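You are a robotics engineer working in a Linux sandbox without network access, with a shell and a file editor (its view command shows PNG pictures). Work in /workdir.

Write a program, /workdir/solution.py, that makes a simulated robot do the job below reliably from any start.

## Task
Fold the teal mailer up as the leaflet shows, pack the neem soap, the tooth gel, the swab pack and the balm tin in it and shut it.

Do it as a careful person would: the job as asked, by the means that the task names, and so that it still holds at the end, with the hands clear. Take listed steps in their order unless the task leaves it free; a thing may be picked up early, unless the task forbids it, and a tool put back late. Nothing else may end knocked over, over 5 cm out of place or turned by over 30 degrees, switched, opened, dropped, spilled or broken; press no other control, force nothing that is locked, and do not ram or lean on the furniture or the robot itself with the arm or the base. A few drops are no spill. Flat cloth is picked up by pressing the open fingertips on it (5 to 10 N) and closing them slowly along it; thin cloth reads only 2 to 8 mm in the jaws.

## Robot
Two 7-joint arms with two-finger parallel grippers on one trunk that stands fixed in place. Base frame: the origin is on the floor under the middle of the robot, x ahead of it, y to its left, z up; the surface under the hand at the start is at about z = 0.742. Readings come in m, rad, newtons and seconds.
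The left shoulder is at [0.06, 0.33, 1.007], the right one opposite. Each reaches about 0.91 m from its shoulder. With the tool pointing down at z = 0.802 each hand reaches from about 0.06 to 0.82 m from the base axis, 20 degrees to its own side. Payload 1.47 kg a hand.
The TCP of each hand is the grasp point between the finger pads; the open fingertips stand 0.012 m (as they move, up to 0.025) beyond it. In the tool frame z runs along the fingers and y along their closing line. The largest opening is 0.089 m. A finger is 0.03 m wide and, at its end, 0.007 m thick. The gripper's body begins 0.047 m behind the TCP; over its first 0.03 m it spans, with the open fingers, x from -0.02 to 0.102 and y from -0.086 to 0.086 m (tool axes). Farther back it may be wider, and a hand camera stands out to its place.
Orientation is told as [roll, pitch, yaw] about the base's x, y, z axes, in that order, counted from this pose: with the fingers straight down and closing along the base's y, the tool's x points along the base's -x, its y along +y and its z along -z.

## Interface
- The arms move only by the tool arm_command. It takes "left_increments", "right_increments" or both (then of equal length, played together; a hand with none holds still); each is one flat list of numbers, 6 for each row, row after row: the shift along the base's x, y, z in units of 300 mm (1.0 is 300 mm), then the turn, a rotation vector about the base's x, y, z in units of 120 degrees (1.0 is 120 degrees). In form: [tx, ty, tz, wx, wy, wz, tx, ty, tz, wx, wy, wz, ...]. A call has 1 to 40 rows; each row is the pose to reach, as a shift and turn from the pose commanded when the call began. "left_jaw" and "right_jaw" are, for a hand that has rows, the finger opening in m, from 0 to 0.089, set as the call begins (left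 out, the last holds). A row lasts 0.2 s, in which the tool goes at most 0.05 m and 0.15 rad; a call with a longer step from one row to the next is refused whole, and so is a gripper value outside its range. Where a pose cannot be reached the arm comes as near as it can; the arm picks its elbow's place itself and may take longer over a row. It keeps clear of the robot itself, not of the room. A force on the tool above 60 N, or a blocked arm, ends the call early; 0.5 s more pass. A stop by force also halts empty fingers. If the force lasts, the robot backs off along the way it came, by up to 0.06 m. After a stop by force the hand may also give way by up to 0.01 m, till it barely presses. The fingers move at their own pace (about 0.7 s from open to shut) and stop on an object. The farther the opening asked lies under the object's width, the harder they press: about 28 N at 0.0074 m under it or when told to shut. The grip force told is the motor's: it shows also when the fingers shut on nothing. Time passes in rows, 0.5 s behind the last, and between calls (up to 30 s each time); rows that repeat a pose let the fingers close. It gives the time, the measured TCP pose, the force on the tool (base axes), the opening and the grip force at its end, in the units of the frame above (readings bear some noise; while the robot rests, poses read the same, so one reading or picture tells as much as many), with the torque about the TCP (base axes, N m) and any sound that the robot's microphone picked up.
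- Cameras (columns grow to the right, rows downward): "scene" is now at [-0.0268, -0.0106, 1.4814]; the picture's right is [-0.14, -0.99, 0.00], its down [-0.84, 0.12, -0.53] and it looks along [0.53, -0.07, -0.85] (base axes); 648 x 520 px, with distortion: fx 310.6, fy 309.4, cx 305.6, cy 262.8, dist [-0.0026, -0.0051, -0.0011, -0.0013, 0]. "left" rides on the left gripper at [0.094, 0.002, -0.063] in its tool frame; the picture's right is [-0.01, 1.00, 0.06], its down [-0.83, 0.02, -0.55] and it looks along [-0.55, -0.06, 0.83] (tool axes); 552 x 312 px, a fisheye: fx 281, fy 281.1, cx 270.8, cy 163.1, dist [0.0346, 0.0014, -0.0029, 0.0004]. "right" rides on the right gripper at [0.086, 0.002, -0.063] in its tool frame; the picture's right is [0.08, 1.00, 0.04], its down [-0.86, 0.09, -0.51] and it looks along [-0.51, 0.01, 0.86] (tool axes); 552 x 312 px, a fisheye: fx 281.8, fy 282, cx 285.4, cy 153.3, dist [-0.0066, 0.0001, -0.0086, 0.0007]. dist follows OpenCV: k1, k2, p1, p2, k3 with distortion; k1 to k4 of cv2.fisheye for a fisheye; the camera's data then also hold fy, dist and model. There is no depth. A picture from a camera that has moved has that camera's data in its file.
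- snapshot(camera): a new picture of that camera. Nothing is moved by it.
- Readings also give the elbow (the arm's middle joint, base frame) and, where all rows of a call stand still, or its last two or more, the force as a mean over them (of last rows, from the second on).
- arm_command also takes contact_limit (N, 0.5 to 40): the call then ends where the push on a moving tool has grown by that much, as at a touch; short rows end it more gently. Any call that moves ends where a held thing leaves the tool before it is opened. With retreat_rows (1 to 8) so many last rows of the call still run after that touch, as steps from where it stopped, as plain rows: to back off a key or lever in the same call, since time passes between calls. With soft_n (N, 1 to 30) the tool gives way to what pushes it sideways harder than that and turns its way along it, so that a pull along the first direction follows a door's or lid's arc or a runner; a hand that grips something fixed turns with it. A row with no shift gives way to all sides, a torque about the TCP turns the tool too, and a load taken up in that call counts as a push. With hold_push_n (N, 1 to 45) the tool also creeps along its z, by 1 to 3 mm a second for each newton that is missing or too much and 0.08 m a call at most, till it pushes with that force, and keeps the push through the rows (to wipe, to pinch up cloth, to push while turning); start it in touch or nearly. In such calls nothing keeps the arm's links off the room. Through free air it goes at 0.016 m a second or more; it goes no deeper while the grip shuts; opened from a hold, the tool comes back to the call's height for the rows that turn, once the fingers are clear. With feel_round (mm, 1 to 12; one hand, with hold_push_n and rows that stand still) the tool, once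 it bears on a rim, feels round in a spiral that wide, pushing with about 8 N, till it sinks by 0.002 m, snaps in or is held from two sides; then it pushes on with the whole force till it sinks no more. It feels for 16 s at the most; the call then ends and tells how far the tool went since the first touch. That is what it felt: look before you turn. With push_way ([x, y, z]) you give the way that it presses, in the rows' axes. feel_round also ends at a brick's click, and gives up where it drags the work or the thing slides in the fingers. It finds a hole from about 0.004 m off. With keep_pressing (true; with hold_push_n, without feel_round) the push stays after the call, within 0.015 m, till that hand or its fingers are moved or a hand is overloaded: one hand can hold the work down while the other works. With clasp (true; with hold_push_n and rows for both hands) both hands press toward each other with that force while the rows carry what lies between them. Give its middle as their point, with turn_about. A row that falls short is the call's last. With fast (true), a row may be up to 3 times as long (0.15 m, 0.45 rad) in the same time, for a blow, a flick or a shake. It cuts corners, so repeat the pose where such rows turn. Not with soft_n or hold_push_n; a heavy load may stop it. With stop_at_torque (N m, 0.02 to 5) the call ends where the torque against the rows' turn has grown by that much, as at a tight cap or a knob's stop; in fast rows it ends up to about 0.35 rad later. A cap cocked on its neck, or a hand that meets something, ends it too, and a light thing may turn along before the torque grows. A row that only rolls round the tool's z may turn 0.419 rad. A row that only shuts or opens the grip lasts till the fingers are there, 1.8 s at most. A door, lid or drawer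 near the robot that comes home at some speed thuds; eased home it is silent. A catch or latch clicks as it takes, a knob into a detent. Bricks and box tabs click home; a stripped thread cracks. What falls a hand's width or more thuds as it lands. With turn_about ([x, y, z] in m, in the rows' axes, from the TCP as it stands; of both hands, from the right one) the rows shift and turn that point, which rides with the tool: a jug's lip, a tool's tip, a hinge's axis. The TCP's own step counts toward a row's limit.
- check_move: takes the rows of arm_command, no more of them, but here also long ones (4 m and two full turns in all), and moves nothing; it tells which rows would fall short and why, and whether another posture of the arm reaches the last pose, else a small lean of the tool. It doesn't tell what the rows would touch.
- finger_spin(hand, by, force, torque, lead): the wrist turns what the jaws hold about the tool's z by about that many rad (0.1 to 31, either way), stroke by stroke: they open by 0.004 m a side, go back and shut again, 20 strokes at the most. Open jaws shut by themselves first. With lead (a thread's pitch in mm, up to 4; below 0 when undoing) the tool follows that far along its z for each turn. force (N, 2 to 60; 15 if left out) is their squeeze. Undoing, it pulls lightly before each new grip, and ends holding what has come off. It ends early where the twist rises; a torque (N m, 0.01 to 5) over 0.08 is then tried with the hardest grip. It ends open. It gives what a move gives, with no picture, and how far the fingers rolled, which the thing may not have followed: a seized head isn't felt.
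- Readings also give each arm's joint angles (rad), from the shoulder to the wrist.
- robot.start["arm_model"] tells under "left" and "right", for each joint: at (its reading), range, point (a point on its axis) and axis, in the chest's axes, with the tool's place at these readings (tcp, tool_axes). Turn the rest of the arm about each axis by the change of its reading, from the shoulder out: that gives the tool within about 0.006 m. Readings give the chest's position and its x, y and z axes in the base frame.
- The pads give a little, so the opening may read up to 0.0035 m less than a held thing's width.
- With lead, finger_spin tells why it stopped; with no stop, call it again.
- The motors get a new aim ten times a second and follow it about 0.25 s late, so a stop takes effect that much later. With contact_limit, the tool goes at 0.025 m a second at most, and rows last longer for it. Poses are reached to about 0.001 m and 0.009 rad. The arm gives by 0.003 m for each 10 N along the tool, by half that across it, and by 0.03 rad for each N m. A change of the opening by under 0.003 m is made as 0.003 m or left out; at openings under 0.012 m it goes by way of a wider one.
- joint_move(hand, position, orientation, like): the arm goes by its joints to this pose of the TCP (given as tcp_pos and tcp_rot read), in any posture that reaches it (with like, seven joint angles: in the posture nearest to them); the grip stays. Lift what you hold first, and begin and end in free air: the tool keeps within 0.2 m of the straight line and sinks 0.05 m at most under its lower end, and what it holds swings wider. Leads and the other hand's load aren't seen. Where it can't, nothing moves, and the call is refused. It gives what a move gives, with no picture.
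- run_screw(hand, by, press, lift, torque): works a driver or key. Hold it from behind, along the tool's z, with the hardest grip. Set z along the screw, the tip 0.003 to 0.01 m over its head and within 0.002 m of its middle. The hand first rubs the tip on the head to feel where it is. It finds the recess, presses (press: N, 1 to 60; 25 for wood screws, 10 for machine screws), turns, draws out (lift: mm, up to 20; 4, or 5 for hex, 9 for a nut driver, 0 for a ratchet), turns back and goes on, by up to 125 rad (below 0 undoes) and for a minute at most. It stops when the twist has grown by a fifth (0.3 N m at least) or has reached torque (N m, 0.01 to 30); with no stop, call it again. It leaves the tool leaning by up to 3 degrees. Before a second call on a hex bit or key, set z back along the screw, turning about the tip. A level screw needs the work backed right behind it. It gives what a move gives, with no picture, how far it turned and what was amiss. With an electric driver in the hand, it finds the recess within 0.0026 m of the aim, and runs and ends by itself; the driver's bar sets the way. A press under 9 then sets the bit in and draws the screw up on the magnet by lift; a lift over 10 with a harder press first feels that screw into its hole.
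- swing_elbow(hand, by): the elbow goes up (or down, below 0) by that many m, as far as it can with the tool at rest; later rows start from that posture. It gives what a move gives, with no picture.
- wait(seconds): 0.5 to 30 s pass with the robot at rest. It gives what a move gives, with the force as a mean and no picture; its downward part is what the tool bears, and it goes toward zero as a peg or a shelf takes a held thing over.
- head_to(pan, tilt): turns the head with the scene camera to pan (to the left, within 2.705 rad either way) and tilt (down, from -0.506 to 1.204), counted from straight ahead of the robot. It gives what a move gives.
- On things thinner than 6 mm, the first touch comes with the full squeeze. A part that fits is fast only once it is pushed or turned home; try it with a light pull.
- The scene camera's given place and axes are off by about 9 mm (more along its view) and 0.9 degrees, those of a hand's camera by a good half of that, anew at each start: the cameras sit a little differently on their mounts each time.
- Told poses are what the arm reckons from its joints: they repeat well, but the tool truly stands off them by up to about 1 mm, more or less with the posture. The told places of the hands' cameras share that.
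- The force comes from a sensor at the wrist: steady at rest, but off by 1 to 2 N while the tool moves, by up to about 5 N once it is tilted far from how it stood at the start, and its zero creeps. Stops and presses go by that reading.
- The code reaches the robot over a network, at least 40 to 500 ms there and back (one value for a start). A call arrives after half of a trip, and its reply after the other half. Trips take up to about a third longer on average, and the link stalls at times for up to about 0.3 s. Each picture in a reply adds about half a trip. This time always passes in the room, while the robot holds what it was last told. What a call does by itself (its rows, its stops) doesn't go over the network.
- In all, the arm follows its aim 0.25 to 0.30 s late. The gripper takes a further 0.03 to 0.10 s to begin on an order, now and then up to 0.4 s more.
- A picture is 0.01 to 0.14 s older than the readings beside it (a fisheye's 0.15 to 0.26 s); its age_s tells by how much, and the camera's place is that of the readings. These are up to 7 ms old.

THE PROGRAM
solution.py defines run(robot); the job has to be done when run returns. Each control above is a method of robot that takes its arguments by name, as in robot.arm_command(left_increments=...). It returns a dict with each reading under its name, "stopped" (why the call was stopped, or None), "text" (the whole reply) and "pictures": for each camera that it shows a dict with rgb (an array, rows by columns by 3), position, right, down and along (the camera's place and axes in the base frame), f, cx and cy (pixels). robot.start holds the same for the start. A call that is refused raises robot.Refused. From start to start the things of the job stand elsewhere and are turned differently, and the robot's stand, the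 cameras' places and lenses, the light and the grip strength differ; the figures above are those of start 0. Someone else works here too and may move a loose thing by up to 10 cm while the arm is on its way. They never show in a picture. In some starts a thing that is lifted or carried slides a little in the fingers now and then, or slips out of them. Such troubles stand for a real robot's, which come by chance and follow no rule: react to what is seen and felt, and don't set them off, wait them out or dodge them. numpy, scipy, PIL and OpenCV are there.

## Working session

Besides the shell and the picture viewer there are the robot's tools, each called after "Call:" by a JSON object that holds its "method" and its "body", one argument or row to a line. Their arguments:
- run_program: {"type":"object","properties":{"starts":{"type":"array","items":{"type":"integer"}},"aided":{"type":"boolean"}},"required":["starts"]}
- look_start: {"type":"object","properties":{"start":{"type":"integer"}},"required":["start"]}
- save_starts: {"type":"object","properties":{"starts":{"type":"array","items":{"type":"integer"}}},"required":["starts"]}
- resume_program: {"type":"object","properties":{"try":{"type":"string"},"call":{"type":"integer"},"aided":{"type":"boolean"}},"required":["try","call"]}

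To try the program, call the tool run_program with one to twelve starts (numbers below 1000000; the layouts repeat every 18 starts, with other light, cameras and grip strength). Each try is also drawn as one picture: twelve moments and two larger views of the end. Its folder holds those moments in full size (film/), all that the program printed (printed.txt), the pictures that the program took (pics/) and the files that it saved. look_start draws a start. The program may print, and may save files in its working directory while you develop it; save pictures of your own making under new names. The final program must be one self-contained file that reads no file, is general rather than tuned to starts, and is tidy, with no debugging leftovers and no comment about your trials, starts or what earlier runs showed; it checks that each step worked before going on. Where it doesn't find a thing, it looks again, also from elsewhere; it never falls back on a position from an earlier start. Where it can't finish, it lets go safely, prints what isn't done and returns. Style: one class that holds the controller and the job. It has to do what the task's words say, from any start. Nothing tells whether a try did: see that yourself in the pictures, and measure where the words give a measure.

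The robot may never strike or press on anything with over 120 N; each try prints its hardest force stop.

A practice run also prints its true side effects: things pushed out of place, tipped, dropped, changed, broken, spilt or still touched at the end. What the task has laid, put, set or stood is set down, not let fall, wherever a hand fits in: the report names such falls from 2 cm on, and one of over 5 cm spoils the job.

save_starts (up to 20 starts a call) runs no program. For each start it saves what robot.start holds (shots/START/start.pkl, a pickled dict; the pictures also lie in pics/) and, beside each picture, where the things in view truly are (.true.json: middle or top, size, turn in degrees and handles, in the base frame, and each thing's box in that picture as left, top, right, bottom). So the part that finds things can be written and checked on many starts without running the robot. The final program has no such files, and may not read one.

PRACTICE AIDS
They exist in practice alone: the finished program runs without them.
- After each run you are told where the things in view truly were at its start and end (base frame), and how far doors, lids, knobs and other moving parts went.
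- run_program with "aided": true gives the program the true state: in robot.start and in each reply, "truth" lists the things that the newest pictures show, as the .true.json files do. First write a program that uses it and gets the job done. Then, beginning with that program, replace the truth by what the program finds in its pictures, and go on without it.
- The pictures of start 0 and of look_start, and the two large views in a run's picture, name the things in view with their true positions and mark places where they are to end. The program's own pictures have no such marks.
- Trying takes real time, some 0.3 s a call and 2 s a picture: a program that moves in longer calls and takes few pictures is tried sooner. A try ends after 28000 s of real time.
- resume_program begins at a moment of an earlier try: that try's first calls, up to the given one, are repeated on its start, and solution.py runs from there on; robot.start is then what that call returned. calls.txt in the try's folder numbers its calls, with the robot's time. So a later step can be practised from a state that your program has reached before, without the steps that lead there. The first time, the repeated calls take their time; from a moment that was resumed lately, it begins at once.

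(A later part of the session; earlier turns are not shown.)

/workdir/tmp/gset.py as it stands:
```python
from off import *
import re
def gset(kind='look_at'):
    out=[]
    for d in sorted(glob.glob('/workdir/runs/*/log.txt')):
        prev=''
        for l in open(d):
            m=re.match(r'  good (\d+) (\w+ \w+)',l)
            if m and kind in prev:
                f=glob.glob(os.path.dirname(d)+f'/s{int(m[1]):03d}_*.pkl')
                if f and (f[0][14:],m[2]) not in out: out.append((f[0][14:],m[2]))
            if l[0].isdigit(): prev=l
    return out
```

```bash
cd /workdir && cat src/i_shut.py src/y_job.py src/z_dev.py src/z_exp.py; cat mk.py ls_ lx; ls
```

```text
    # ------------------------------------------------------------------ the lid

    def fold_flap(self):
        """The right hand takes the tuck flap from the side and rolls it forward.

        It is not overbent: its spring against the front wall is what keeps the lid shut.
        """
        def grip(angle, u=68):
            return self.box @ about(crease, angle * U) @ tool(u, crease[1], crease[2] + 34, yaw=90, lean=(89, 0))

        self.inspect({"flap": 2, "lid": 2}, {"flap": 30, "lid": 2}, {"flap": 60, "lid": 2})
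        crease, start = apply(self.panel_poses(np.eye(4), self.angles)["flap"], (0, FLAP[0][1], 0)), int(self.angles["flap"])
        self.take_front(LEFT)
        self.go(RIGHT, pose(70 * Z) @ self.aim[RIGHT], jaw=40)
        self.swing(RIGHT, grip(start, 230))
        self.go(RIGHT, grip(start, 110))
        self.reach(RIGHT, grip(start))
        self.go(RIGHT, jaw=0, hold=3)
        if not 1 < self.opening(RIGHT) < 2 * BOARD:
            raise RuntimeError("the tuck flap is not in the jaws")
        self.go(RIGHT, *map(grip, range(start, 106, 5)), hold=DWELL)
        self.go(RIGHT, *map(grip, range(95, 55, -5)))
        self.go(RIGHT, jaw=30, hold=2)
        self.go(RIGHT, grip(60, 230))
        self.leave_front(LEFT)
        self.inspect({"flap": 60, "lid": 2}, {"flap": 2, "lid": 2})
        if self.angles["flap"] < 45:
            raise RuntimeError("the tuck flap does not stay folded")

    def fold_wing(self, s):
        """Push a wing round with one finger, then pinch it against the lid."""
        def fingers(u, ahead, opening=40):
            return (self.box @ about((0, END, RIM), tilt * U)
                    @ tool(s * u, END - ahead + opening / 2, 104, yaw=-90 * s, lean=(89 * s, 0), opening=opening))

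        def arc(angle):
            c, n = cos_sin(angle)
            return fingers(WING[0][0] + 34 * c + 1.5 * n, 34 * n - 1.5 * c - FINGER_TIP)

        tilt = self.angles["lid"] * (self.angles["lid"] > 7)
        self.take_front(-s, lean=35 + tilt)
        self.come_in(s, fingers(160, -30), fingers(121, -25), jaw=40)
        self.go(s, *map(arc, range(10, 91, 10)), step=10, hold=1)
        self.go(s, fingers(72, 28), fingers(60, 21), fingers(46, 18), step=5, hold=1)
        # The jaws close before the hand follows: a wing that is let spring back jams between them.
        for u, opening in ((44, 33), (42, 27), (40, self.pinch)):
            self.go(s, jaw=opening, hold=1)
            self.go(s, fingers(u, self.pinch - 2, opening))
        jammed = self.opening(s) > self.pinch + 2.5
        self.go(s, hold=0 if jammed else DWELL)
        self.go(s, fingers(46, 58, 62), jaw=62, step=5, hold=2)
        self.withdraw(s, fingers(135, 58, 62))
        self.leave_front(-s)
        self.inspect({("wing", s): 89}, {("wing", s): 45}, {("wing", s): 2})
        if jammed or self.angles["wing", s] < 78:
            raise RuntimeError(f"the {HANDS[s]} wing does not stay folded")

    def recentre(self):
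        """If the mailer has strayed, slide it back to the bench between both hands."""
        def flank(s, gap):
            return self.at(s * (SIDE + 1.5 + gap), 0, 35, yaw=-90 * s, lean=(62 * s, 0), opening=60, spot=FINGER_HALF * U)

        shift, turn = between(self.box, self.bench())
        if np.linalg.norm(shift) < 15 and np.linalg.norm(turn) < 8:
            return
        for s in HANDS:
            self.come_in(s, flank(s, 60), jaw=60)
        self.confirm_place()
        self.move({s: [flank(s, 12)] for s in HANDS})
        self.move({s: [flank(s, 0)] for s in HANDS}, step=4)
        self.box = self.bench()
        self.move({s: [flank(s, 0)] for s in HANDS}, step=8, hold=1)
        self.move({s: [flank(s, 60), self.lookout(s)] for s in HANDS})
        self.inspect({"lid": self.angles["lid"]})

    def on_lid(self, angle, radius=LID - 1.5):
        """The upright right hand on the lid when that is folded by this angle."""
        c, n = cos_sin(angle)
        return self.at(0, END - 2.5 - radius * n, RIM + radius * c, opening=40)

    def over_lid(self):
        self.go(RIGHT, pose(100 * Z) @ self.aim[RIGHT], jaw=40)
        self.swing(RIGHT, self.shifted(self.on_lid(0, 170), u=150))
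        self.locate()
        self.go(RIGHT, self.on_lid(0, 170))

    def lower_lid(self):
        """Break the lid's crease, pressing on its top edge so that the mailer is not shoved; False if a wing catches."""
        start = 5 * int(max(self.angles["lid"], 0) / 5)
        self.over_lid()
        self.go(RIGHT, self.on_lid(start, 125))
        self.go(RIGHT, self.on_lid(start), step=5, hold=1)
        free = not self.go(RIGHT, *map(self.on_lid, range(start + 5, 81, 5)), touch=12)
        if free:
            self.go(RIGHT, hold=DWELL)
            self.go(RIGHT, *map(self.on_lid, range(70, 29, -10)))
        self.go(RIGHT, self.on_lid(30, 150), self.shifted(self.on_lid(30, 150), u=200))
        return free

    def ease_off_lid(self):
        """A lid that is let go suddenly jumps open."""
        self.go(RIGHT, pose(28 * Z) @ self.aim[RIGHT], step=1)
        self.withdraw(RIGHT, pose(62 * Z) @ self.aim[RIGHT])

    def tuck_lid(self):
        """With the left hand behind the mailer, bend the flap in and steer it behind the front wall."""
        def backstop(u, gap, z):
            return self.at(u, END + gap, z, yaw=180, lean=(-18, 27), opening=56, spot=-FINGER_HALF * U)

        def over_crease(angle, along, lean=47.5, gap=0, opening=50):
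            """The rear fingertip on the lid, this far from its hinge, and the front one on the flap."""
            return (self.box @ about((0, END, RIM), max(angle, start) * U)
                    @ tool(0, END + 1.5 + gap, RIM + along, yaw=-90, lean=(0, lean), opening=opening, spot=opening / 2 * V))

        start = self.angles["lid"]
        self.come_in(LEFT, backstop(-160, 30, 60), backstop(0, 25, 40), jaw=56, step=25)
        self.go(LEFT, backstop(0, 3, 33), step=8, hold=1)
        self.swing(RIGHT, self.shifted(over_crease(start, 95, gap=8), u=200, z=50))
        self.confirm_place()
        self.go(RIGHT, self.shifted(over_crease(start, 95, gap=8), z=50), over_crease(start, 95, gap=8), jaw=50)
        self.go(RIGHT, over_crease(start, 74, gap=2), step=8, hold=1)
        self.go(RIGHT, over_crease(55, 66), over_crease(60, 56), over_crease(62, 51), over_crease(72, 51), step=3, hold=1)
        if self.opening(RIGHT) > 54:
            raise RuntimeError("the tuck flap catches on the front wall")
        # The front finger rises over the wall before the jaws open, or it would drag the mailer along.
        for angle, lean, opening in ((73, 62, 50), (75, 69, 56), (77, 76, 62), (79, 84, 68)):
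            self.go(RIGHT, over_crease(angle, 51, lean, opening=opening), jaw=opening, step=3, hold=1)
        self.go(RIGHT, over_crease(94, 51, 100, opening=68), step=4, hold=DWELL)
        self.ease_off_lid()
        self.withdraw(LEFT, backstop(0, 25, 45), backstop(-160, 30, 60))

    def press_lid(self):
        self.over_lid()
        self.go(RIGHT, pose(65 * Z) @ self.on_lid(90, 76))
        self.go(RIGHT, pose(-12 * Z) @ self.on_lid(90, 76), step=3, touch=8)
        self.go(RIGHT, hold=DWELL)
        if self.fingertips(RIGHT)[2] > self.table + RIM + 4:
            raise RuntimeError("the lid does not go down all the way")
        self.ease_off_lid()

    def side_view(self, s):
        """The pose in which a hand's camera hangs low and sees the lid in profile."""
        return self.at(210 * s, 0, 115, yaw=90 * s, lean=(50 * s, 0))

    def shut_lid(self):
        states = [{"lid": angle, "flap": 62} for angle in (2, 18, 30, 40, 48, 56)]
        states += [{"lid": 72, "flap": 101}, {"lid": 81, "flap": 96}, {"lid": 91, "flap": 88}]
        self.inspect(*states)
        if self.angles["lid"] < 38:
            self.recentre()
            if not self.lower_lid():
                self.inspect(*states)
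                for s in HANDS if self.angles["lid"] < 26 else ():
                    self.pinch -= 0.75
                    self.fold_wing(s)
                raise RuntimeError("a wing caught on its wall")
            self.inspect(*states)
        if 38 <= self.angles["lid"] < 66:
            self.recentre()
            self.tuck_lid()
            self.inspect(*states)
        if self.angles["lid"] >= 66:
            self.press_lid()
            self.inspect(*states, view=self.side_view)
        if self.angles["lid"] < 81:
            raise RuntimeError("the lid does not stay shut")

    # ------------------------------------------------------------------ the job

    def let_go(self):
        """Set down what is carried, open the jaws and draw both hands clear."""
        for s in HANDS:
            if self.fingertips(s)[2] > self.table + 220:
                continue
            try:
                if self.carrying == s:
                    self.go(s, pose((self.table - self.fingertips(s)[2]) * Z) @ self.aim[s], step=4, touch=3)
                self.release(s, 14)
                backed = self.aim[s] @ pose(-90 * Z)
                self.go(s, backed, pose(40 * Z) @ backed, step=15)
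            except RuntimeError as trouble:
                self.carrying = None
                print(f"while letting go: {trouble}")
        self.stand_back()

    def attempt(self, step, *arguments):
        """Run a step; if it goes wrong, let go and try it again."""
        for tries_left in range(TRIES - 1, -1, -1):
            try:
                return step(*arguments)
            except RuntimeError as trouble:
                self.let_go()
                if not tries_left:
                    raise
                print(f"{trouble}; trying again")

    def plan(self):
        """The steps of the job: what each achieves, its method and its arguments."""
        return [("finding the mailer", self.survey),
                ("folding the front wall", self.fold_front),
                ("lifting the lid", self.lift_lid),
                ("folding the back wall", self.fold_back),
                *((f"folding the {HANDS[s]} ears", self.fold_ears, s) for s in (RIGHT, LEFT)),
                *((f"locking the {HANDS[s]} wall", self.fold_side, s) for s in (LEFT, RIGHT)),
                *((f"packing the {name}", self.pack, name) for name in GRIPS),
                ("folding the tuck flap", self.fold_flap),
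                *((f"folding the {HANDS[s]} wing", self.fold_wing, s) for s in (RIGHT, LEFT)),
                ("shutting the lid", self.shut_lid),
                ("taking the hands away", self.stand_back)]

    def run(self):
        steps = self.plan()
        try:
            while steps:
                self.attempt(*steps[0][1:])
                del steps[0]
            print("The mailer is folded, packed and shut.")
        except RuntimeError as trouble:
            print(f"Stopped: {trouble}.  Not done: {', '.join(step[0] for step in steps)}.")


def run(robot):
    MailerJob(robot).run()

# ---- dev
import pickle, builtins, traceback, os, sys
np.set_printoptions(precision=1, suppress=True, linewidth=200)
_log = open('log.txt', 'w')
def print(*a): builtins.print(*a, file=_log, flush=True)
SH = {'front wall': 'FW', 'back wall': 'BW', 'lid': 'LID', 'tuck flap': 'TUCK', 'front ear': 'fe', 'back ear': 'be', 'outer wall': 'ow', 'wall top': 'wt', 'inner wall': 'iw', 'lid wing': 'wg'}
KEEP = ('sag', 'mounts', 'table', 'edge', 'box', 'angles', 'sizes', 'carrying', 'aim', 'packed', 'layout', 'overbend', 'pinch', 'clicks')
class Dev(Exp, MailerJob):
    n = 0; truth = None; verbose = True
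    def __init__(self, robot):
        super().__init__(robot); self.truth = robot.start.get('truth')
    def call(self, control, **kw):
        self.n += 1
        try: return super().call(control, **kw)
        finally:
            L = self.reading; self.truth = L.get('truth')
            fr = [f for f in traceback.extract_stack()[:-1] if f.name not in ('move', 'go', 'swing', 'call', 'stand_back', 'reach', 'withdraw', 'come_in')][-1]
            o = f'{self.n} {fr.name}:{fr.lineno} {control[:5]}'
            for s in (LEFT, RIGHT):
                h = HANDS[s]; q = L[h + '_joint angles']
                if self.box is not None and (h + '_increments' in kw or kw.get('hand') == h or np.linalg.norm(np.array(L[h + '_wrist_force']) - self.__dict__.setdefault('f0', {}).get(s, 0)) > 3):
                    F = self.box[:3, :3].T @ np.array(L.get(h + '_mean force', L[h + '_wrist_force'])); self.__dict__.setdefault('f0', {})[s] = np.array(L[h + '_wrist_force'])
                    o += f' {h[0].upper()}{np.round(apply(np.linalg.inv(self.box), self.fingertips(s)), 1).tolist()}F{np.round(F).astype(int).tolist()}w{self.opening(s):.0f}g{L[h + "_grip_force"]:.0f}'.replace(', ', ',')
                if (h + '_increments' in kw or kw.get('hand') == h) and (q[3] > 2.82 or q[3] < 0.4 or max(abs(q[i]) for i in (0, 2, 4, 6)) > 2.95): o += f' NEAR{h[0]}' + '|'.join(f'{a:.1f}' for a in q)
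            ex = [l for l in L['text'].splitlines() if not l.startswith(('clock', 'left_', 'right_', 'chest', 'head', 'left joints', 'right joints', 'stops so far'))]
            print(o, self.ang(), *[e[:60] for e in ex])
    def fresh(self, n, x):
        o = self.__dict__.setdefault('oldp', {})
        if n in o and abs(np.array(x) - o[n]).max() < 0.0015: return False
        o[n] = x; return True
    def true_box(self):
        T = {t['name']: t for t in self.truth or []}; m = T.get('teal mailer')
        return m and pose((*(np.array(m['centre'][:2]) * 1000), self.table), m['yaw'] * Z)
    def ang(self):
        o = []; m = ''
        if self.box is None: return ''
        for t in self.truth or []:
            n = t['name']
            if 'centre' in t and 'now' not in t:
                p = apply(np.linalg.inv(self.box), np.array(t['centre']) * 1000); y = t['yaw'] + 90 - heading(self.box)
                if n == 'teal mailer': m = f"M{np.round(p).astype(int).tolist()}y{(y + 180) % 360 - 180:.0f}t{t['tilt']} ".replace(', ', ',') * self.fresh(n, [*p / 1000, y / 1000, t['tilt'] / 1000]) + m
                else:
                    if self.true_box() is not None: self.tb = self.true_box()
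                    tb = self.__dict__.get('tb', self.box); p = apply(np.linalg.inv(tb), np.array(t['centre']) * 1000); y = t['yaw'] + 90 - heading(tb)
                if n != 'teal mailer' and abs(p[0]) < 150 and abs(p[1]) < 120 and self.angles['back'] and self.fresh(n, [*p / 2000, y / 2000, t['tilt'] / 3000]): m += f"{n[:4]}{np.round(p).astype(int).tolist()}y{(y + 90) % 180 - 90:.0f}t{t['tilt']} ".replace(', ', ',')
            if 'now' in t:
                n = n[12:]; k = ''
                if n.startswith(('left', 'right')): k = n[0].upper(); n = n.split(' ', 1)[1]
                k += SH[n]; old = self.__dict__.setdefault('old', {})
                if abs(t['now'] - old.get(k, 0)) > 1.5: o.append(f"{k}={t['now']:.0f}"); old[k] = t['now']
        return m + ' '.join(sorted(o))
    def snap(self, name):
        self.n += 1; real = self.robot; outer = self
        class Tap:
            def snapshot(_, camera):
                r = real.snapshot(camera=camera); outer.truth = r.get('truth')
                pickle.dump(dict(pic=r['pictures'][camera], name=camera, truth=outer.truth, state=outer.state()), open(f's{outer.n:03d}_{camera}.pkl', 'wb'))
                return r
        self.robot = Tap()
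        try: return super().snap(name)
        finally: self.robot = real
    def state(self): return {k: getattr(self, k) for k in KEEP + ('n',) if hasattr(self, k)}
    def mark(self, tag):
        pickle.dump(self.state(), open(f'state{self.n}.pkl', 'wb')); print(f'## {tag} call {self.n} t={self.reading["clock"]:.0f}')
    def attempt(self, step, *a):
        try: return super().attempt(step, *a)
        finally: self.mark(step.__name__ + ''.join(f' {x}' for x in a))
    def let_go(self):
        print('LETGO', sys.exc_info()[1], [f'{f.name}:{f.lineno}' for f in traceback.extract_tb(sys.exc_info()[2])][1:])
        super().let_go()
    first = 0; last = None
    def plan(self): return super().plan()[self.first:self.last]
    def part(self, first=0, last=None):
        self.first, self.last = first, last; self.run()
    def restore(self, blob):
        self.__dict__.update(pickle.loads(blob))
        if isinstance(self.pinch, dict): self.pinch = 21.0
    def fit_mailer(self, shots, box, creases):
        r = super().fit_mailer(shots, box, creases); self.__dict__.setdefault('shares', []).append(round(r[2], 2)); return r
    def fit_good(self, shot, name, good, spread):
        r = super().fit_good(shot, name, good, spread)
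        for t in self.truth or []:
            if t['name'] == name: print(f'  good {self.n} {name} err', apply(r[0], r[1] * Z / 2) - np.array(t['centre']) * 1000, f"{(heading(r[0]) - t['yaw']) % 180 - 90:.1f} t{t['tilt']}", 'size err', r[1] - np.array(t['size']) * 1000, f'share {r[2]:.2f}')
        return r
    def locate(self, *a, **k):
        self.shares = []
        try: return super().locate(*a, **k)
        finally:
            tb = self.true_box()
            print(f'  locate {self.n}', self.box[:2, 3], f'{heading(self.box):.1f}', '/'.join(f'{x*100:.0f}' for x in self.shares), '' if tb is None else f'err {(self.box - tb)[:2, 3]} {heading(self.box) - heading(tb):.1f}', [round(self.angles[c]) for c in ('back', *(a[0] if a else ()))], self.ang())
    def calibrate(self, shots):
        sh = super().calibrate(shots); tb = self.true_box()
        z = [t['foot_top_z'][0] for t in self.truth or [] if 'foot_top_z' in t]
        print('  calib', sh, f'table {self.table:.1f}', z[:1], f'sag {self.sag[1]:.1f}', '' if tb is None else f'err {(self.box - tb)[:2, 3]} {heading(self.box) - heading(tb):.1f}')
def run(robot):
    j = Dev(robot)
    if STATE: j.restore(STATE)
    try: script(j)
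    except RuntimeError as e: print('FAILED', e, traceback.format_exc().splitlines()[-9:-1:2])
    except Exception: print(traceback.format_exc())
    j.mark('end')
class Exp:
    def crush(self, s, seq, hold=2):
        for w in seq:
            self.go(s, jaw=w, hold=hold)
            print(f'>> cmd {w} open {self.opening(s):.2f} force {self.reading[HANDS[s] + "_grip_force"]:.2f} t {self.reading["clock"]:.1f}', 'crack' in self.reading['text'])
    def resync(self, n):
        self.n = n; self.aim = {s: pose(-self.sag[s] * Z) @ self.measured(s) for s in HANDS}
    def pause(self, n=3):
        for _ in range(n): self.call("wait", seconds=10)
#!/usr/bin/env python3
"""mk.py final | mk.py 'stmt; stmt' [run call]"""
import sys,glob,py_compile
src=''.join(open(f).read() for f in sorted(glob.glob('/workdir/src/[a-y]_*.py')))
if sys.argv[1]!='final':
    src+=open('/workdir/src/z_exp.py').read()+open('/workdir/src/z_dev.py').read()
    blob=None
    if len(sys.argv)>2: blob=open(glob.glob(f'/workdir/runs/{sys.argv[2]}*/state{sys.argv[3]}.pkl')[0],'rb').read()
    src+=f'STATE = {blob!r}\ndef script(j):\n'
    for st in sys.argv[1].split(';'):
        st=st.strip(); src+=f'    j.{st}; j.mark({st!r})\n'
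open('/workdir/solution.py','w').write(src); py_compile.compile('/workdir/solution.py',doraise=True)
#!/bin/bash
# ls_ N : summary of the newest N runs
for d in $(ls -d runs/* | sort | tail -${1:-1}); do echo "== $d $(tail -1 $d/log.txt)"; grep -E "LETGO|FAILED|Error|Stopped|while letting|The mailer|crack|thud" $d/log.txt | sed -E "s/, '(go|move|call|reach|swing):[0-9]+'//g; s/'//g" | cut -c1-150 | uniq -c; done
#!/bin/bash
# lx run from to [width]: log lines between two call numbers (G=1 keeps goods)
awk -v a=$2 -v b=$3 '/^[0-9]+ /{n=$1} n>=a&&n<=b' runs/$1/log.txt | sed -E 's/ M\[-?[0-2],-?[0-2],[0123]\]y-?[01]t0//; s/:[0-9]+ / /; s/ arm_c//; s/\.[0-9]([],])/\1/g; s/F\[-?[01],-?[01],-?[01]\]//g; s/g0//g; s, [0-9]+(/[0-9]+){2\,},,; s/stopped in row [0-9]+ \([a-z]+ hand\): the/STOP/' | if [ -z "$G" ]; then sed -E 's/ (toot|balm|neem|swab)\[[^ ]*//g'; else cat; fi | cut -c1-${4:-170}
__pycache__
dev
la
lf
lg
ls_
lx
mk.py
pics
runs
shots
solution.py
src
start0
tmp
```

```bash
cd /workdir && grep -n "fold_front" runs/069_start22/log.txt | head -14 | cut -c1-200; echo; for r in runs/069_*; do echo $r; grep -E "fold_front" $r/log.txt | sed -n '3p;6,7p' | cut -c1-170; done
```

```text
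113:129 fold_front:929 joint L[4.9,10.6,106.2]F[0,-1,1]w0g14 
114:130 fold_front:930 arm_c L[5.4,11.0,26.0]F[0,0,1]w0g13 
115:131 fold_front:931 arm_c L[6.6,8.7,6.1]F[-4,-6,29]w0g13 M[1,4,1]y1t0 
117:133 fold_front:933 joint R[49.6,-125.6,89.6]F[1,0,0]w0g16 
118:134 fold_front:934 arm_c R[20.3,-123.1,11.1]F[1,0,0]w0g16 
119:135 fold_front:935 arm_c R[20.3,-120.9,-29.4]F[1,0,0]w0g16 
120:136 fold_front:936 arm_c L[6.0,10.7,6.0]F[-1,1,24]w0g13 R[18.1,-31.8,20.8]F[1,0,0]w0g16 M[2,7,1]y2t0 
121:137 fold_front:936 arm_c R[18.1,-31.8,20.7]F[1,0,-1]w0g15 
122:138 fold_front:937 arm_c R[23.8,-88.3,35.8]F[0,0,0]w0g16 
123:139 fold_front:938 arm_c L[5.0,10.8,106.3]F[0,0,1]w0g13 R[43.5,-98.3,116.0]F[1,0,0]w0g16 M[0,3,1]y2t0 
124:140 fold_front:939 joint R[423.7,-69.1,235.4]F[0,0,0]w0g15 
125:141 fold_front:939 joint L[-376.2,-91.1,235.9]F[0,0,1]w0g13 
127:LETGO the front wall does not stand ['fold_front:942']
130:145 fold_front:929 joint L[5.5,10.8,106.6]F[0,0,1]w0g14 

runs/069_start10
105 fold_front:931 arm_c L[7.1,9.1,5.9]F[-2,-4,24]w0g16 M[2,4,1]y-0t0 
109 fold_front:935 arm_c R[20.8,-120.3,-29.3]F[-1,1,0]w0g18 
110 fold_front:936 arm_c L[4.1,12.6,5.5]F[-1,5,19]w0g17 R[16.3,-31.1,25.7]F[0,-3,8]w0g18 M[0,11,1]y3t0 FW=137 Lfe=-5 Rfe=-5
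runs/069_start13
115 fold_front:930 arm_c L[5.6,10.8,26.5]F[1,0,0]w0g22 
119 fold_front:934 arm_c R[21.0,-122.8,10.0]F[0,0,1]w0g22 
120 fold_front:935 arm_c R[21.1,-121.1,-30.0]F[0,0,1]w0g23 
runs/069_start17
128 fold_front:931 arm_c L[6.9,9.0,5.4]F[-4,-4,26]w0g23 M[3,4,1]y-1t0 
132 fold_front:935 arm_c R[21.3,-120.8,-30.0]F[0,0,0]w0g22 
133 fold_front:936 arm_c L[5.5,11.7,5.7]F[-3,2,23]w0g22 R[16.9,-30.9,26.5]F[3,-4,10]w0g22 M[2,8,1]y-0t0 FW=140 Lfe=-12 Rfe=-12
runs/069_start21
109 fold_front:931 arm_c L[5.3,7.4,6.1]F[-7,-7,28]w0g22 
113 fold_front:935 arm_c R[21.2,-120.9,-30.2]F[0,0,0]w0g22 
114 fold_front:936 arm_c L[6.2,10.2,5.9]F[-3,-1,23]w0g22 R[18.2,-31.5,26.4]F[4,-5,11]w0g22 M[1,3,1]y1t0 FW=144 Lfe=-20 Rfe=-20
runs/069_start22
131 fold_front:931 arm_c L[6.6,8.7,6.1]F[-4,-6,29]w0g13 M[1,4,1]y1t0 
135 fold_front:935 arm_c R[20.3,-120.9,-29.4]F[1,0,0]w0g16 
136 fold_front:936 arm_c L[6.0,10.7,6.0]F[-1,1,24]w0g13 R[18.1,-31.8,20.8]F[1,0,0]w0g16 M[2,7,1]y2t0 
runs/069_start27
114 fold_front:931 arm_c L[5.6,7.4,5.6]F[-7,-8,29]w0g23 
118 fold_front:935 arm_c R[20.7,-120.8,-29.9]F[0,0,1]w0g21 
119 fold_front:936 arm_c L[6.7,10.8,5.6]F[-3,-1,24]w0g22 R[17.4,-31.5,26.4]F[2,-4,12]w0g22 M[3,6,2]y1t0 FW=142 Lfe=-17 Rfe=-17
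runs/069_start28
103 fold_front:930 arm_c L[5.3,10.8,26.4]F[0,0,0]w0g17 
107 fold_front:934 arm_c R[21.0,-122.9,10.7]F[0,0,0]w0g19 
108 fold_front:935 arm_c R[21.0,-120.7,-29.1]F[0,0,0]w0g18 
runs/069_start30
139 fold_front:931 arm_c L[7.2,9.2,5.9]F[-2,-4,24]w0g16 M[0,4,2]y0t0 
143 fold_front:935 arm_c R[21.2,-120.1,-29.6]F[0,1,0]w0g18 
144 fold_front:936 arm_c L[4.7,11.3,5.7]F[-1,3,21]w0g17 R[17.5,-30.3,26.3]F[2,-4,10]w0g17 M[-2,7,2]y0t0 FW=143 Lfe=-18 Rfe=-18
runs/069_start34
108 fold_front:931 arm_c L[4.8,6.8,6.0]F[-6,-9,28]w0g20 
112 fold_front:935 arm_c R[20.5,-120.2,-29.7]F[-1,0,0]w0g23 
113 fold_front:936 arm_c L[5.3,12.7,5.9]F[-2,1,23]w0g20 R[16.8,-31.2,26.2]F[2,-4,9]w0g22 M[0,9,1]y2t0 FW=139 Lfe=-10 Rfe=-10
runs/069_start39
86 fold_front:931 arm_c L[5.3,7.3,6.1]F[-7,-8,30]w0g19 
90 fold_front:935 arm_c R[21.1,-120.4,-29.7]F[0,1,-1]w0g22 
91 fold_front:936 arm_c L[6.2,9.3,5.8]F[-5,-4,27]w0g19 R[18.1,-33.3,25.0]F[3,-8,11]w0g21 M[2,2,1]y0t0 FW=145 Lfe=-25 Rfe=-25
runs/069_start4
127 fold_front:931 arm_c L[6.9,9.5,5.7]F[-2,-4,25]w0g18 M[1,3,1]y0t0 
131 fold_front:935 arm_c R[20.5,-120.8,-29.6]F[0,0,0]w0g22 
132 fold_front:936 arm_c L[4.1,11.7,5.5]F[-2,1,22]w0g18 R[18.0,-30.8,26.5]F[5,-4,10]w0g22 M[-2,5,1]y-1t0 FW=143 Lfe=-18 Rfe=-18
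runs/069_start9
116 fold_front:931 arm_c L[6.3,8.1,5.6]F[-4,-5,26]w0g20 M[3,3,1]y0t0 
120 fold_front:935 arm_c R[20.9,-120.8,-29.3]F[-1,0,0]w0g22 
121 fold_front:936 arm_c L[6.0,10.6,5.5]F[-1,2,22]w0g20 R[17.7,-30.8,26.7]F[3,-4,10]w0g22 M[3,5,1]y1t0 FW=143 Lfe=-18 Rfe=-18
```

```bash
cd /workdir; cat tmp/off.py
```

```text
import glob,pickle,json,os,time,sys
import numpy as np, cv2
np.set_printoptions(precision=2,suppress=True,linewidth=200)
src=''.join(open(f).read() for f in sorted(glob.glob('/workdir/src/[a-y]_*.py')))
open('/workdir/tmp/job.py','w').write(src)
sys.path.insert(0,'/workdir/tmp')
from job import *
class Fake:
    def __init__(s,st): s.start=st; s.pics=st.get('pictures')
    def snapshot(s,camera): return {'pictures':s.pics}
def load(k):
    st=pickle.load(open(f'/workdir/shots/{k}/start.pkl','rb')); j=MailerJob(Fake(st))
    T={t['name']:t for c in ('left','right','scene') for t in json.load(open(f'/workdir/shots/{k}/pics/000_{c}.true.json'))['things']}
    j.table=np.mean([T['teal mailer']['foot_top_z'][0],T['teal mailer']['foot_top_z'][1]-.003,T['teal mailer']['centre'][2]-.0015])*1000
    return j,T
STARTS=sorted(map(int,os.listdir('/workdir/shots')))
def draw(j,shot,sc=2,extra=()):
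    im=cv2.resize((np.clip(shot['rgb'],0,1)**0.8*255).astype(np.uint8),None,fx=sc,fy=sc,interpolation=cv2.INTER_CUBIC)
    _,o,n=j.trace_mailer(shot,lambda x:(j.panel_poses(j.box,j.angles),j.mounts),None)
    for p in o(None): cv2.circle(im,tuple(np.round((p+.5)*sc-.5).astype(int).tolist()),1,(255,0,0),-1)
    for P in extra:
        for p in P: cv2.circle(im,tuple(np.round((p+.5)*sc-.5).astype(int).tolist()),1,(255,0,255),-1)
    return im[::-1,::-1,::-1] if shot['name']!='scene' else im[...,::-1]
def mont(ims,cols,out='/workdir/tmp/a.png'):
    H=max(i.shape[0] for i in ims);W=max(i.shape[1] for i in ims)
    ims=[cv2.copyMakeBorder(np.ascontiguousarray(i),0,H-i.shape[0],0,W-i.shape[1],0) for i in ims]
    while len(ims)%cols: ims.append(ims[0]*0)
    cv2.imwrite(out,np.vstack([np.hstack(ims[i:i+cols]) for i in range(0,len(ims),cols)]))
def snapshot(path):
    d=pickle.load(open(glob.glob('/workdir/runs/'+path)[0],'rb')); j=MailerJob.__new__(MailerJob); j.__dict__.update(d['state'])
    j.robot=Fake({'pictures':{d['name']:d['pic']}}); return j,j.snap(d['name']),d['truth']
def crop(j,shot,im,sc,r=90):
    c=(j.project(shot,j.camera(shot),apply(j.box,(0,0,70)))*sc).astype(int)
    return im[max(c[1]-r*sc*3//4,0):c[1]+r*sc*3//4,max(c[0]-r*sc,0):c[0]+r*sc]
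```

```bash
cd /workdir && cat tmp/ed.py; cat tmp/t2.py; cat tmp/t10.py; for r in runs/069_* runs/067_*; do awk -v r=$r '/stow:/{st=1} /  good/{ if (prev ~ /locate/) print r, $0} {prev=$0}' $r/log.txt | grep "tooth" | cut -c6-120; done
```

```text
class F:
    def __init__(s,p): s.p='/workdir/src/'+p; s.s=open(s.p).read()
    def rep(s,a,b):
        assert s.s.count(a)>=1,a; s.s=s.s.replace(a,b); s.w(); return s
    def cut(s,a,b,new):
        i=s.s.index(a); k=s.s.index(b,i) if b else len(s.s); s.s=s.s[:i]+new+s.s[k:]; s.w(); return s
    def add(s,new): s.s+=new; s.w(); return s
    def w(s): open(s.p,'w').write(s.s)
from gset import *
import sys
for kind in sys.argv[1:]:
  G=gset(kind); E={}
  for p,name in G:
    j,s,T=snapshot(p)
    t=[t for t in T if t['name']==name][0]
    if kind=='look_at': j.sizes={k:np.array(v,float) for k,v in SIZES.items()}
    else: j.sizes[name]=np.array(t['size'])*1000
    g=j.spot_goods(s,[name],0 if kind=='look_at' else 3).get(name)
    if g is None: print('miss',p,name); continue
    g2,size,sh=j.fit_good(s,name,g,(6,6,0,0,0,10,5*(kind=='look_at')))
    e=np.r_[(g2[:2,3]-np.array(t['centre'][:2])*1000),size[:2]-np.array(t['size'][:2])*1000,sh,np.linalg.norm(g[:2,3]-np.array(t['centre'][:2])*1000)]
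    E.setdefault(name,[]).append(e)
    if abs(e[:4]).max()>3.5 or sh<.6: print(p,name,e)
  for n,e in E.items(): print(kind,n,len(e),np.mean(e,0),np.std(e,0))
from t4 import *
for run in sorted(os.path.basename(d) for p in sys.argv[1:] for d in glob.glob(f'/workdir/runs/{p}*')):
    m=marks(run)
    if 'pack tooth gel' not in m: continue
    n=m['pack tooth gel']; T={}
    for f in sorted(glob.glob(f'/workdir/runs/{run}/s[0-9]*_*.pkl')):
        if n-2<=int(os.path.basename(f)[1:4])<=n+6:
            for t in pickle.load(open(f,'rb'))['truth'] or []: T[t['name']]=t
    try:
        M=T['teal mailer']; tb=pose(np.array(M['centre'])*1000,M['yaw']*Z); o=f'{run:12s}'
        for g in (SWABS,SOAP,TIN,GEL):
            t=T[g]; L=np.linalg.inv(tb)@pose(np.array(t['centre'])*1000,t['yaw']*Z); sz=np.array(t['size'])*1000
            h=(sz[:2] if g==TIN else abs(L[:2,:3])@sz)/2
            o+=f' | {g[:4]} u{L[0,3]-h[0]:4.0f}{L[0,3]+h[0]:4.0f} v{L[1,3]-h[1]:4.0f}{L[1,3]+h[1]:4.0f}'
        print(o,[round(T[f'teal mailer {s} inner wall']['now']) for s in ('left','right') if f'teal mailer {s} inner wall' in T])
    except KeyError as e: print(run,'no',e)
069_start10   good 442 tooth gel err [ 2.  -1.6 -0. ] 1.7 t0 size err [ 2.8  0.1 -2. ] share 0.60
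069_start13   good 440 tooth gel err [-1.6 -1.7  2.6] -5.5 t0 size err [3.  0.3 1. ] share 0.58
069_start17   good 501 tooth gel err [-4.3  2.6  0.4] 1.1 t0 size err [3.2 0.5 1. ] share 0.87
069_start21   good 430 tooth gel err [ 0.3 -1.8 -0.3] -0.1 t0 size err [1.6 0.3 0. ] share 0.74
069_start27   good 430 tooth gel err [ 0.8 -2.5 -0.7] -0.3 t0 size err [2.8 0.8 1. ] share 0.76
069_start28   good 424 tooth gel err [ 0.4 -0.7  2. ] 0.1 t0 size err [ 2.8  0.1 -2. ] share 0.57
069_start30   good 492 tooth gel err [-1.1  2.2 -0.2] 0.4 t0 size err [2.5 0.9 0. ] share 0.68
069_start34   good 426 tooth gel err [-0.2  2.2  4.4] 1.7 t0 size err [2.8 0.1 0. ] share 0.86
069_start39   good 401 tooth gel err [ 4.3 -0.5  0.4] 3.3 t0 size err [2.3 0.5 0. ] share 0.64
069_start4   good 447 tooth gel err [0.6 1.9 0.4] 0.4 t0 size err [2.  0.6 1. ] share 0.76
069_start9   good 439 tooth gel err [-0.4 -0.9  4.6] -2.7 t0 size err [2.1 0.6 1. ] share 0.73
067_start1   good 441 tooth gel err [ 1.  -0.8  2.9] -2.6 t0 size err [ 2.5  0.7 -1. ] share 0.63
067_start10   good 437 tooth gel err [ 2.3 -1.6 -0. ] 1.9 t0 size err [ 2.8  0.1 -2. ] share 0.59
067_start11   good 441 tooth gel err [0.6 3.6 3. ] -1.5 t0 size err [2.9 0.8 0. ] share 0.75
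067_start12   good 465 tooth gel err [0.  2.1 0.2] 1.0 t0 size err [1.2 0.5 0. ] share 0.69
067_start13   good 447 tooth gel err [-1.7 -2.1  2.4] -5.1 t0 size err [3.  0.3 1. ] share 0.57
067_start16   good 430 tooth gel err [-0.2  1.3  3.1] 0.5 t0 size err [2.8 0.1 0. ] share 0.59
067_start17   good 450 tooth gel err [-1.   2.5  0.7] 1.1 t0 size err [3.2 0.5 1. ] share 0.96
067_start20   good 425 tooth gel err [ 0.6 -0.5  1.7] 0.1 t0 size err [2.8 0.4 0. ] share 0.83
067_start26   good 433 tooth gel err [ 0.1 -1.8  3.1] -1.6 t0 size err [ 3.1  0.6 -1. ] share 0.81
067_start4   good 446 tooth gel err [1.2 1.  0.5] 0.4 t0 size err [2.  0.6 1. ] share 0.72
067_start7   good 417 tooth gel err [0.9 1.5 0.7] -0.5 t0 size err [ 1.5 -0.3  1. ] share 0.86
067_start9   good 451 tooth gel err [ 1.7 -1.3  0.8] -0.0 t0 size err [2.1 0.6 1. ] share 0.73
```

```bash
cd /workdir/tmp && python3 t10.py 069
```

```text
069_start10  | swab u  -0  79 v  12  51 | neem u -75 -12 v  10  49 | balm u  27  74 v -41   6 | toot u -79  15 v -37  -9 [87, 88]
069_start13  | swab u   4  76 v  16  52 | neem u -74 -10 v  11  51 | balm u  27  73 v -38   8 | toot u -78  12 v -36  -8 [88, 87]
069_start17  | swab u   4  81 v  15  51 | neem u -73  -4 v   5  48 | balm u  24  74 v -44   6 | toot u -78  18 v -36  -5 [88, 87]
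069_start21  | swab u  -2  80 v  12  51 | neem u -73  -3 v   5  49 | balm u  25  73 v -43   5 | toot u -87   2 v -37 -11 [87, 87]
069_start27  | swab u   5  76 v  13  47 | neem u -74  -7 v   9  50 | balm u  25  73 v -40   8 | toot u -79  14 v -37 -10 [87, 87]
069_start28  | swab u   0  80 v  13  51 | neem u -75 -11 v   9  49 | balm u  26  72 v -42   6 | toot u -79  15 v -37  -9 [87, 88]
069_start30  | swab u   5  76 v  16  51 | neem u -76 -10 v  10  51 | balm u  22  74 v -43   9 | toot u -78  19 v -35  -7 [87, 87]
069_start34  | swab u   2  79 v  12  49 | neem u -74  -9 v  11  51 | balm u  29  74 v -42   3 | toot u -78  17 v -37  -8 [87, 87]
069_start39  | swab u  -3  79 v  12  52 | neem u -73  -3 v   3  49 | balm u  25  73 v -41   7 | toot u -80  10 v -36 -10 [86, 87]
069_start4   | swab u   3  80 v  14  52 | neem u -73  -5 v   4  49 | balm u  24  72 v -42   6 | toot u -80  20 v -34  -5 [88, 87]
069_start9   | swab u   5  75 v  15  49 | neem u -74  -6 v   9  51 | balm u  25  73 v -39   9 | toot u -80  14 v -36 -10 [88, 89]
```

```bash
cd /workdir && for g in swab neem balm; do for r in runs/069_* runs/067_*; do awk -v r=$r '/  good/{ if (prev ~ /locate/) print r, $0} {prev=$0}' $r/log.txt | grep "$g" | sed -E 's/size err \[[^]]*\]//; s/ +good [0-9]+ [a-z]+ [a-z]+//' | cut -c6-120; done | paste - - ; echo; done
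```

```text
069_start10 err [-0.2  0.5  1.5] -1.0 t0  share 0.95	069_start13 err [ 0.9 -0.6  1.7] 1.0 t0  share 0.88
069_start17 err [-0.7  3.5  2.9] -0.0 t0  share 0.90	069_start21 err [-0.  -0.6  0.6] 0.0 t0  share 0.74
069_start27 err [-0.8  0.6  0.2] 0.2 t0  share 0.74	069_start28 err [0.9 1.5 1.7] 0.5 t0  share 0.95
069_start30 err [-7.8  8.3 30.1] 4.2 t0  share 0.00	069_start30 err [ 0.  -1.1  0.8] -0.2 t0  share 0.95
069_start34 err [-0.3  1.1  4.4] -0.4 t0  share 0.68	069_start39 err [-1.3 -1.5  0.8] 0.8 t0  share 0.80
069_start4 err [-2.   0.6  0.5] -0.8 t0  share 0.91	069_start9 err [-0.6  0.8 -0.9] -0.1 t0  share 0.77
067_start1 err [5.  1.8 1.3] 0.4 t0  share 0.95	067_start10 err [-0.4  1.1  0.8] -0.7 t0  share 0.95
067_start11 err [ 1.6 -0.  -0.2] -0.8 t0  share 0.89	067_start12 err [2.1 0.3 1.7] 0.3 t0  share 0.94
067_start13 err [ 0.8 -1.3  1.7] 0.4 t0  share 0.86	067_start16 err [ 2.2 -0.6  0.8] -0.3 t0  share 0.88
067_start17 err [-0.2  3.3  2.9] 0.6 t0  share 0.91	067_start20 err [-2.7 -0.7  2.1] -0.0 t0  share 0.72
067_start26 err [1.1 0.8 0.6] 0.0 t0  share 0.74	067_start4 err [-1.4  0.7  1. ] 0.1 t0  share 0.90
067_start7 err [-0.5 -0.5  1.2] 0.6 t0  share 0.94	067_start9 err [-2.6  1.3 -0.5] -0.0 t0  share 0.79

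069_start10 err [-2.5 -1.7  2.7] 1.1 t0  share 0.80	069_start13 err [2.9 0.3 2.5] 0.4 t0  share 0.92
069_start17 err [-2.1  3.6  1.6] 0.4 t0  share 0.96	069_start21 err [-0.6  0.3  1.2] -0.3 t0  share 0.92
069_start27 err [-2.1  0.2  1.2] -0.0 t0  share 0.94	069_start28 err [-1.9 -1.9  2. ] 1.2 t0  share 0.78
069_start30 err [ 0.8 -0.7  0.8] -0.4 t0  share 0.94	069_start34 err [-1.6 -1.1  2.1] 0.5 t0  share 0.80
069_start39 err [1.2 2.4 1.5] 0.2 t0  share 0.90	069_start4 err [-2.4 -2.1  2.5] 1.0 t0  share 0.83
069_start9 err [-1.   0.4  1.9] 0.0 t0  share 0.90	067_start1 err [-1.   2.   1.4] 2.2 t0  share 0.73
067_start10 err [-2.5 -1.4  1.9] 0.1 t0  share 0.82	067_start11 err [-0.4  0.6  1.7] -0.5 t0  share 0.90
067_start12 err [1.4 0.8 2.2] 0.2 t0  share 0.87	067_start13 err [2.6 1.  1.5] 0.5 t0  share 0.94
067_start16 err [-0.1  0.5  0.5] -0.9 t0  share 0.65	067_start17 err [-0.6  0.9  0.9] 0.3 t0  share 0.92
067_start20 err [-1.   0.2  0.8] 0.8 t0  share 0.83	067_start26 err [0.4 0.6 2.1] 0.9 t0  share 0.81
067_start4 err [-0.3 -1.1  1.5] 0.6 t0  share 0.78	067_start7 err [-0.6 -1.1  0.9] 1.1 t0  share 0.92
067_start9 err [-3.3  0.9  1.9] 0.6 t0  share 0.92	

069_start10 err [ 1.3  1.4 -0.3] -23.2 t0  share 0.57	069_start13 err [ 2.3  0.8 -0.7] 77.3 t0  share 0.72
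069_start17 err [2.9 0.5 0.2] -65.2 t0  share 0.70	069_start17 err [ 2.3  0.6 -0.4] 52.4 t0  share 0.68
069_start21 err [1.4 0.  0.3] 80.7 t0  share 0.69	069_start27 err [ 2.3 -0.8 -0.6] -84.5 t0  share 0.64
069_start28 err [ 0.9  0.5 -1. ] -56.1 t0  share 0.52	069_start30 err [ 1.4 -0.1  0.7] -38.8 t0  share 0.74
069_start34 err [ 2.7 -1.7 -1.4] 57.9 t1  share 0.74	069_start39 err [1.3 0.8 1.6] 80.5 t0  share 0.49
069_start4 err [ 1.4 -2.  -1. ] -2.1 t0  share 0.62	069_start9 err [ 2.2 -0.4 -0.4] -85.8 t0  share 0.70
067_start1 err [-0.1  2.2  0.5] -3.2 t0  share 0.63	067_start10 err [ 1.1  1.5 -0.2] -55.0 t0  share 0.59
067_start11 err [ 2.4 -1.8 -0.1] -88.3 t0  share 0.56	067_start12 err [ 2.   1.  -0.4] -42.0 t0  share 0.71
067_start13 err [ 2.9 -0.1  0.6] 78.1 t0  share 0.70	067_start16 err [ 4.3 -1.4 -1.3] 74.9 t0  share 0.67
067_start17 err [ 3.2  0.6 -0. ] -64.7 t0  share 0.68	067_start20 err [ 2.3  0.2 -0.5] -27.5 t0  share 0.59
067_start26 err [ 2.5 -0.9 -0.8] 61.6 t0  share 0.71	067_start4 err [ 1.  -0.8 -0.9] -9.0 t0  share 0.64
067_start7 err [ 1.1 -1.2 -0.3] -88.8 t0  share 0.71	067_start9 err [ 2.2  0.6 -1.1] -68.3 t1  share 0.70
```

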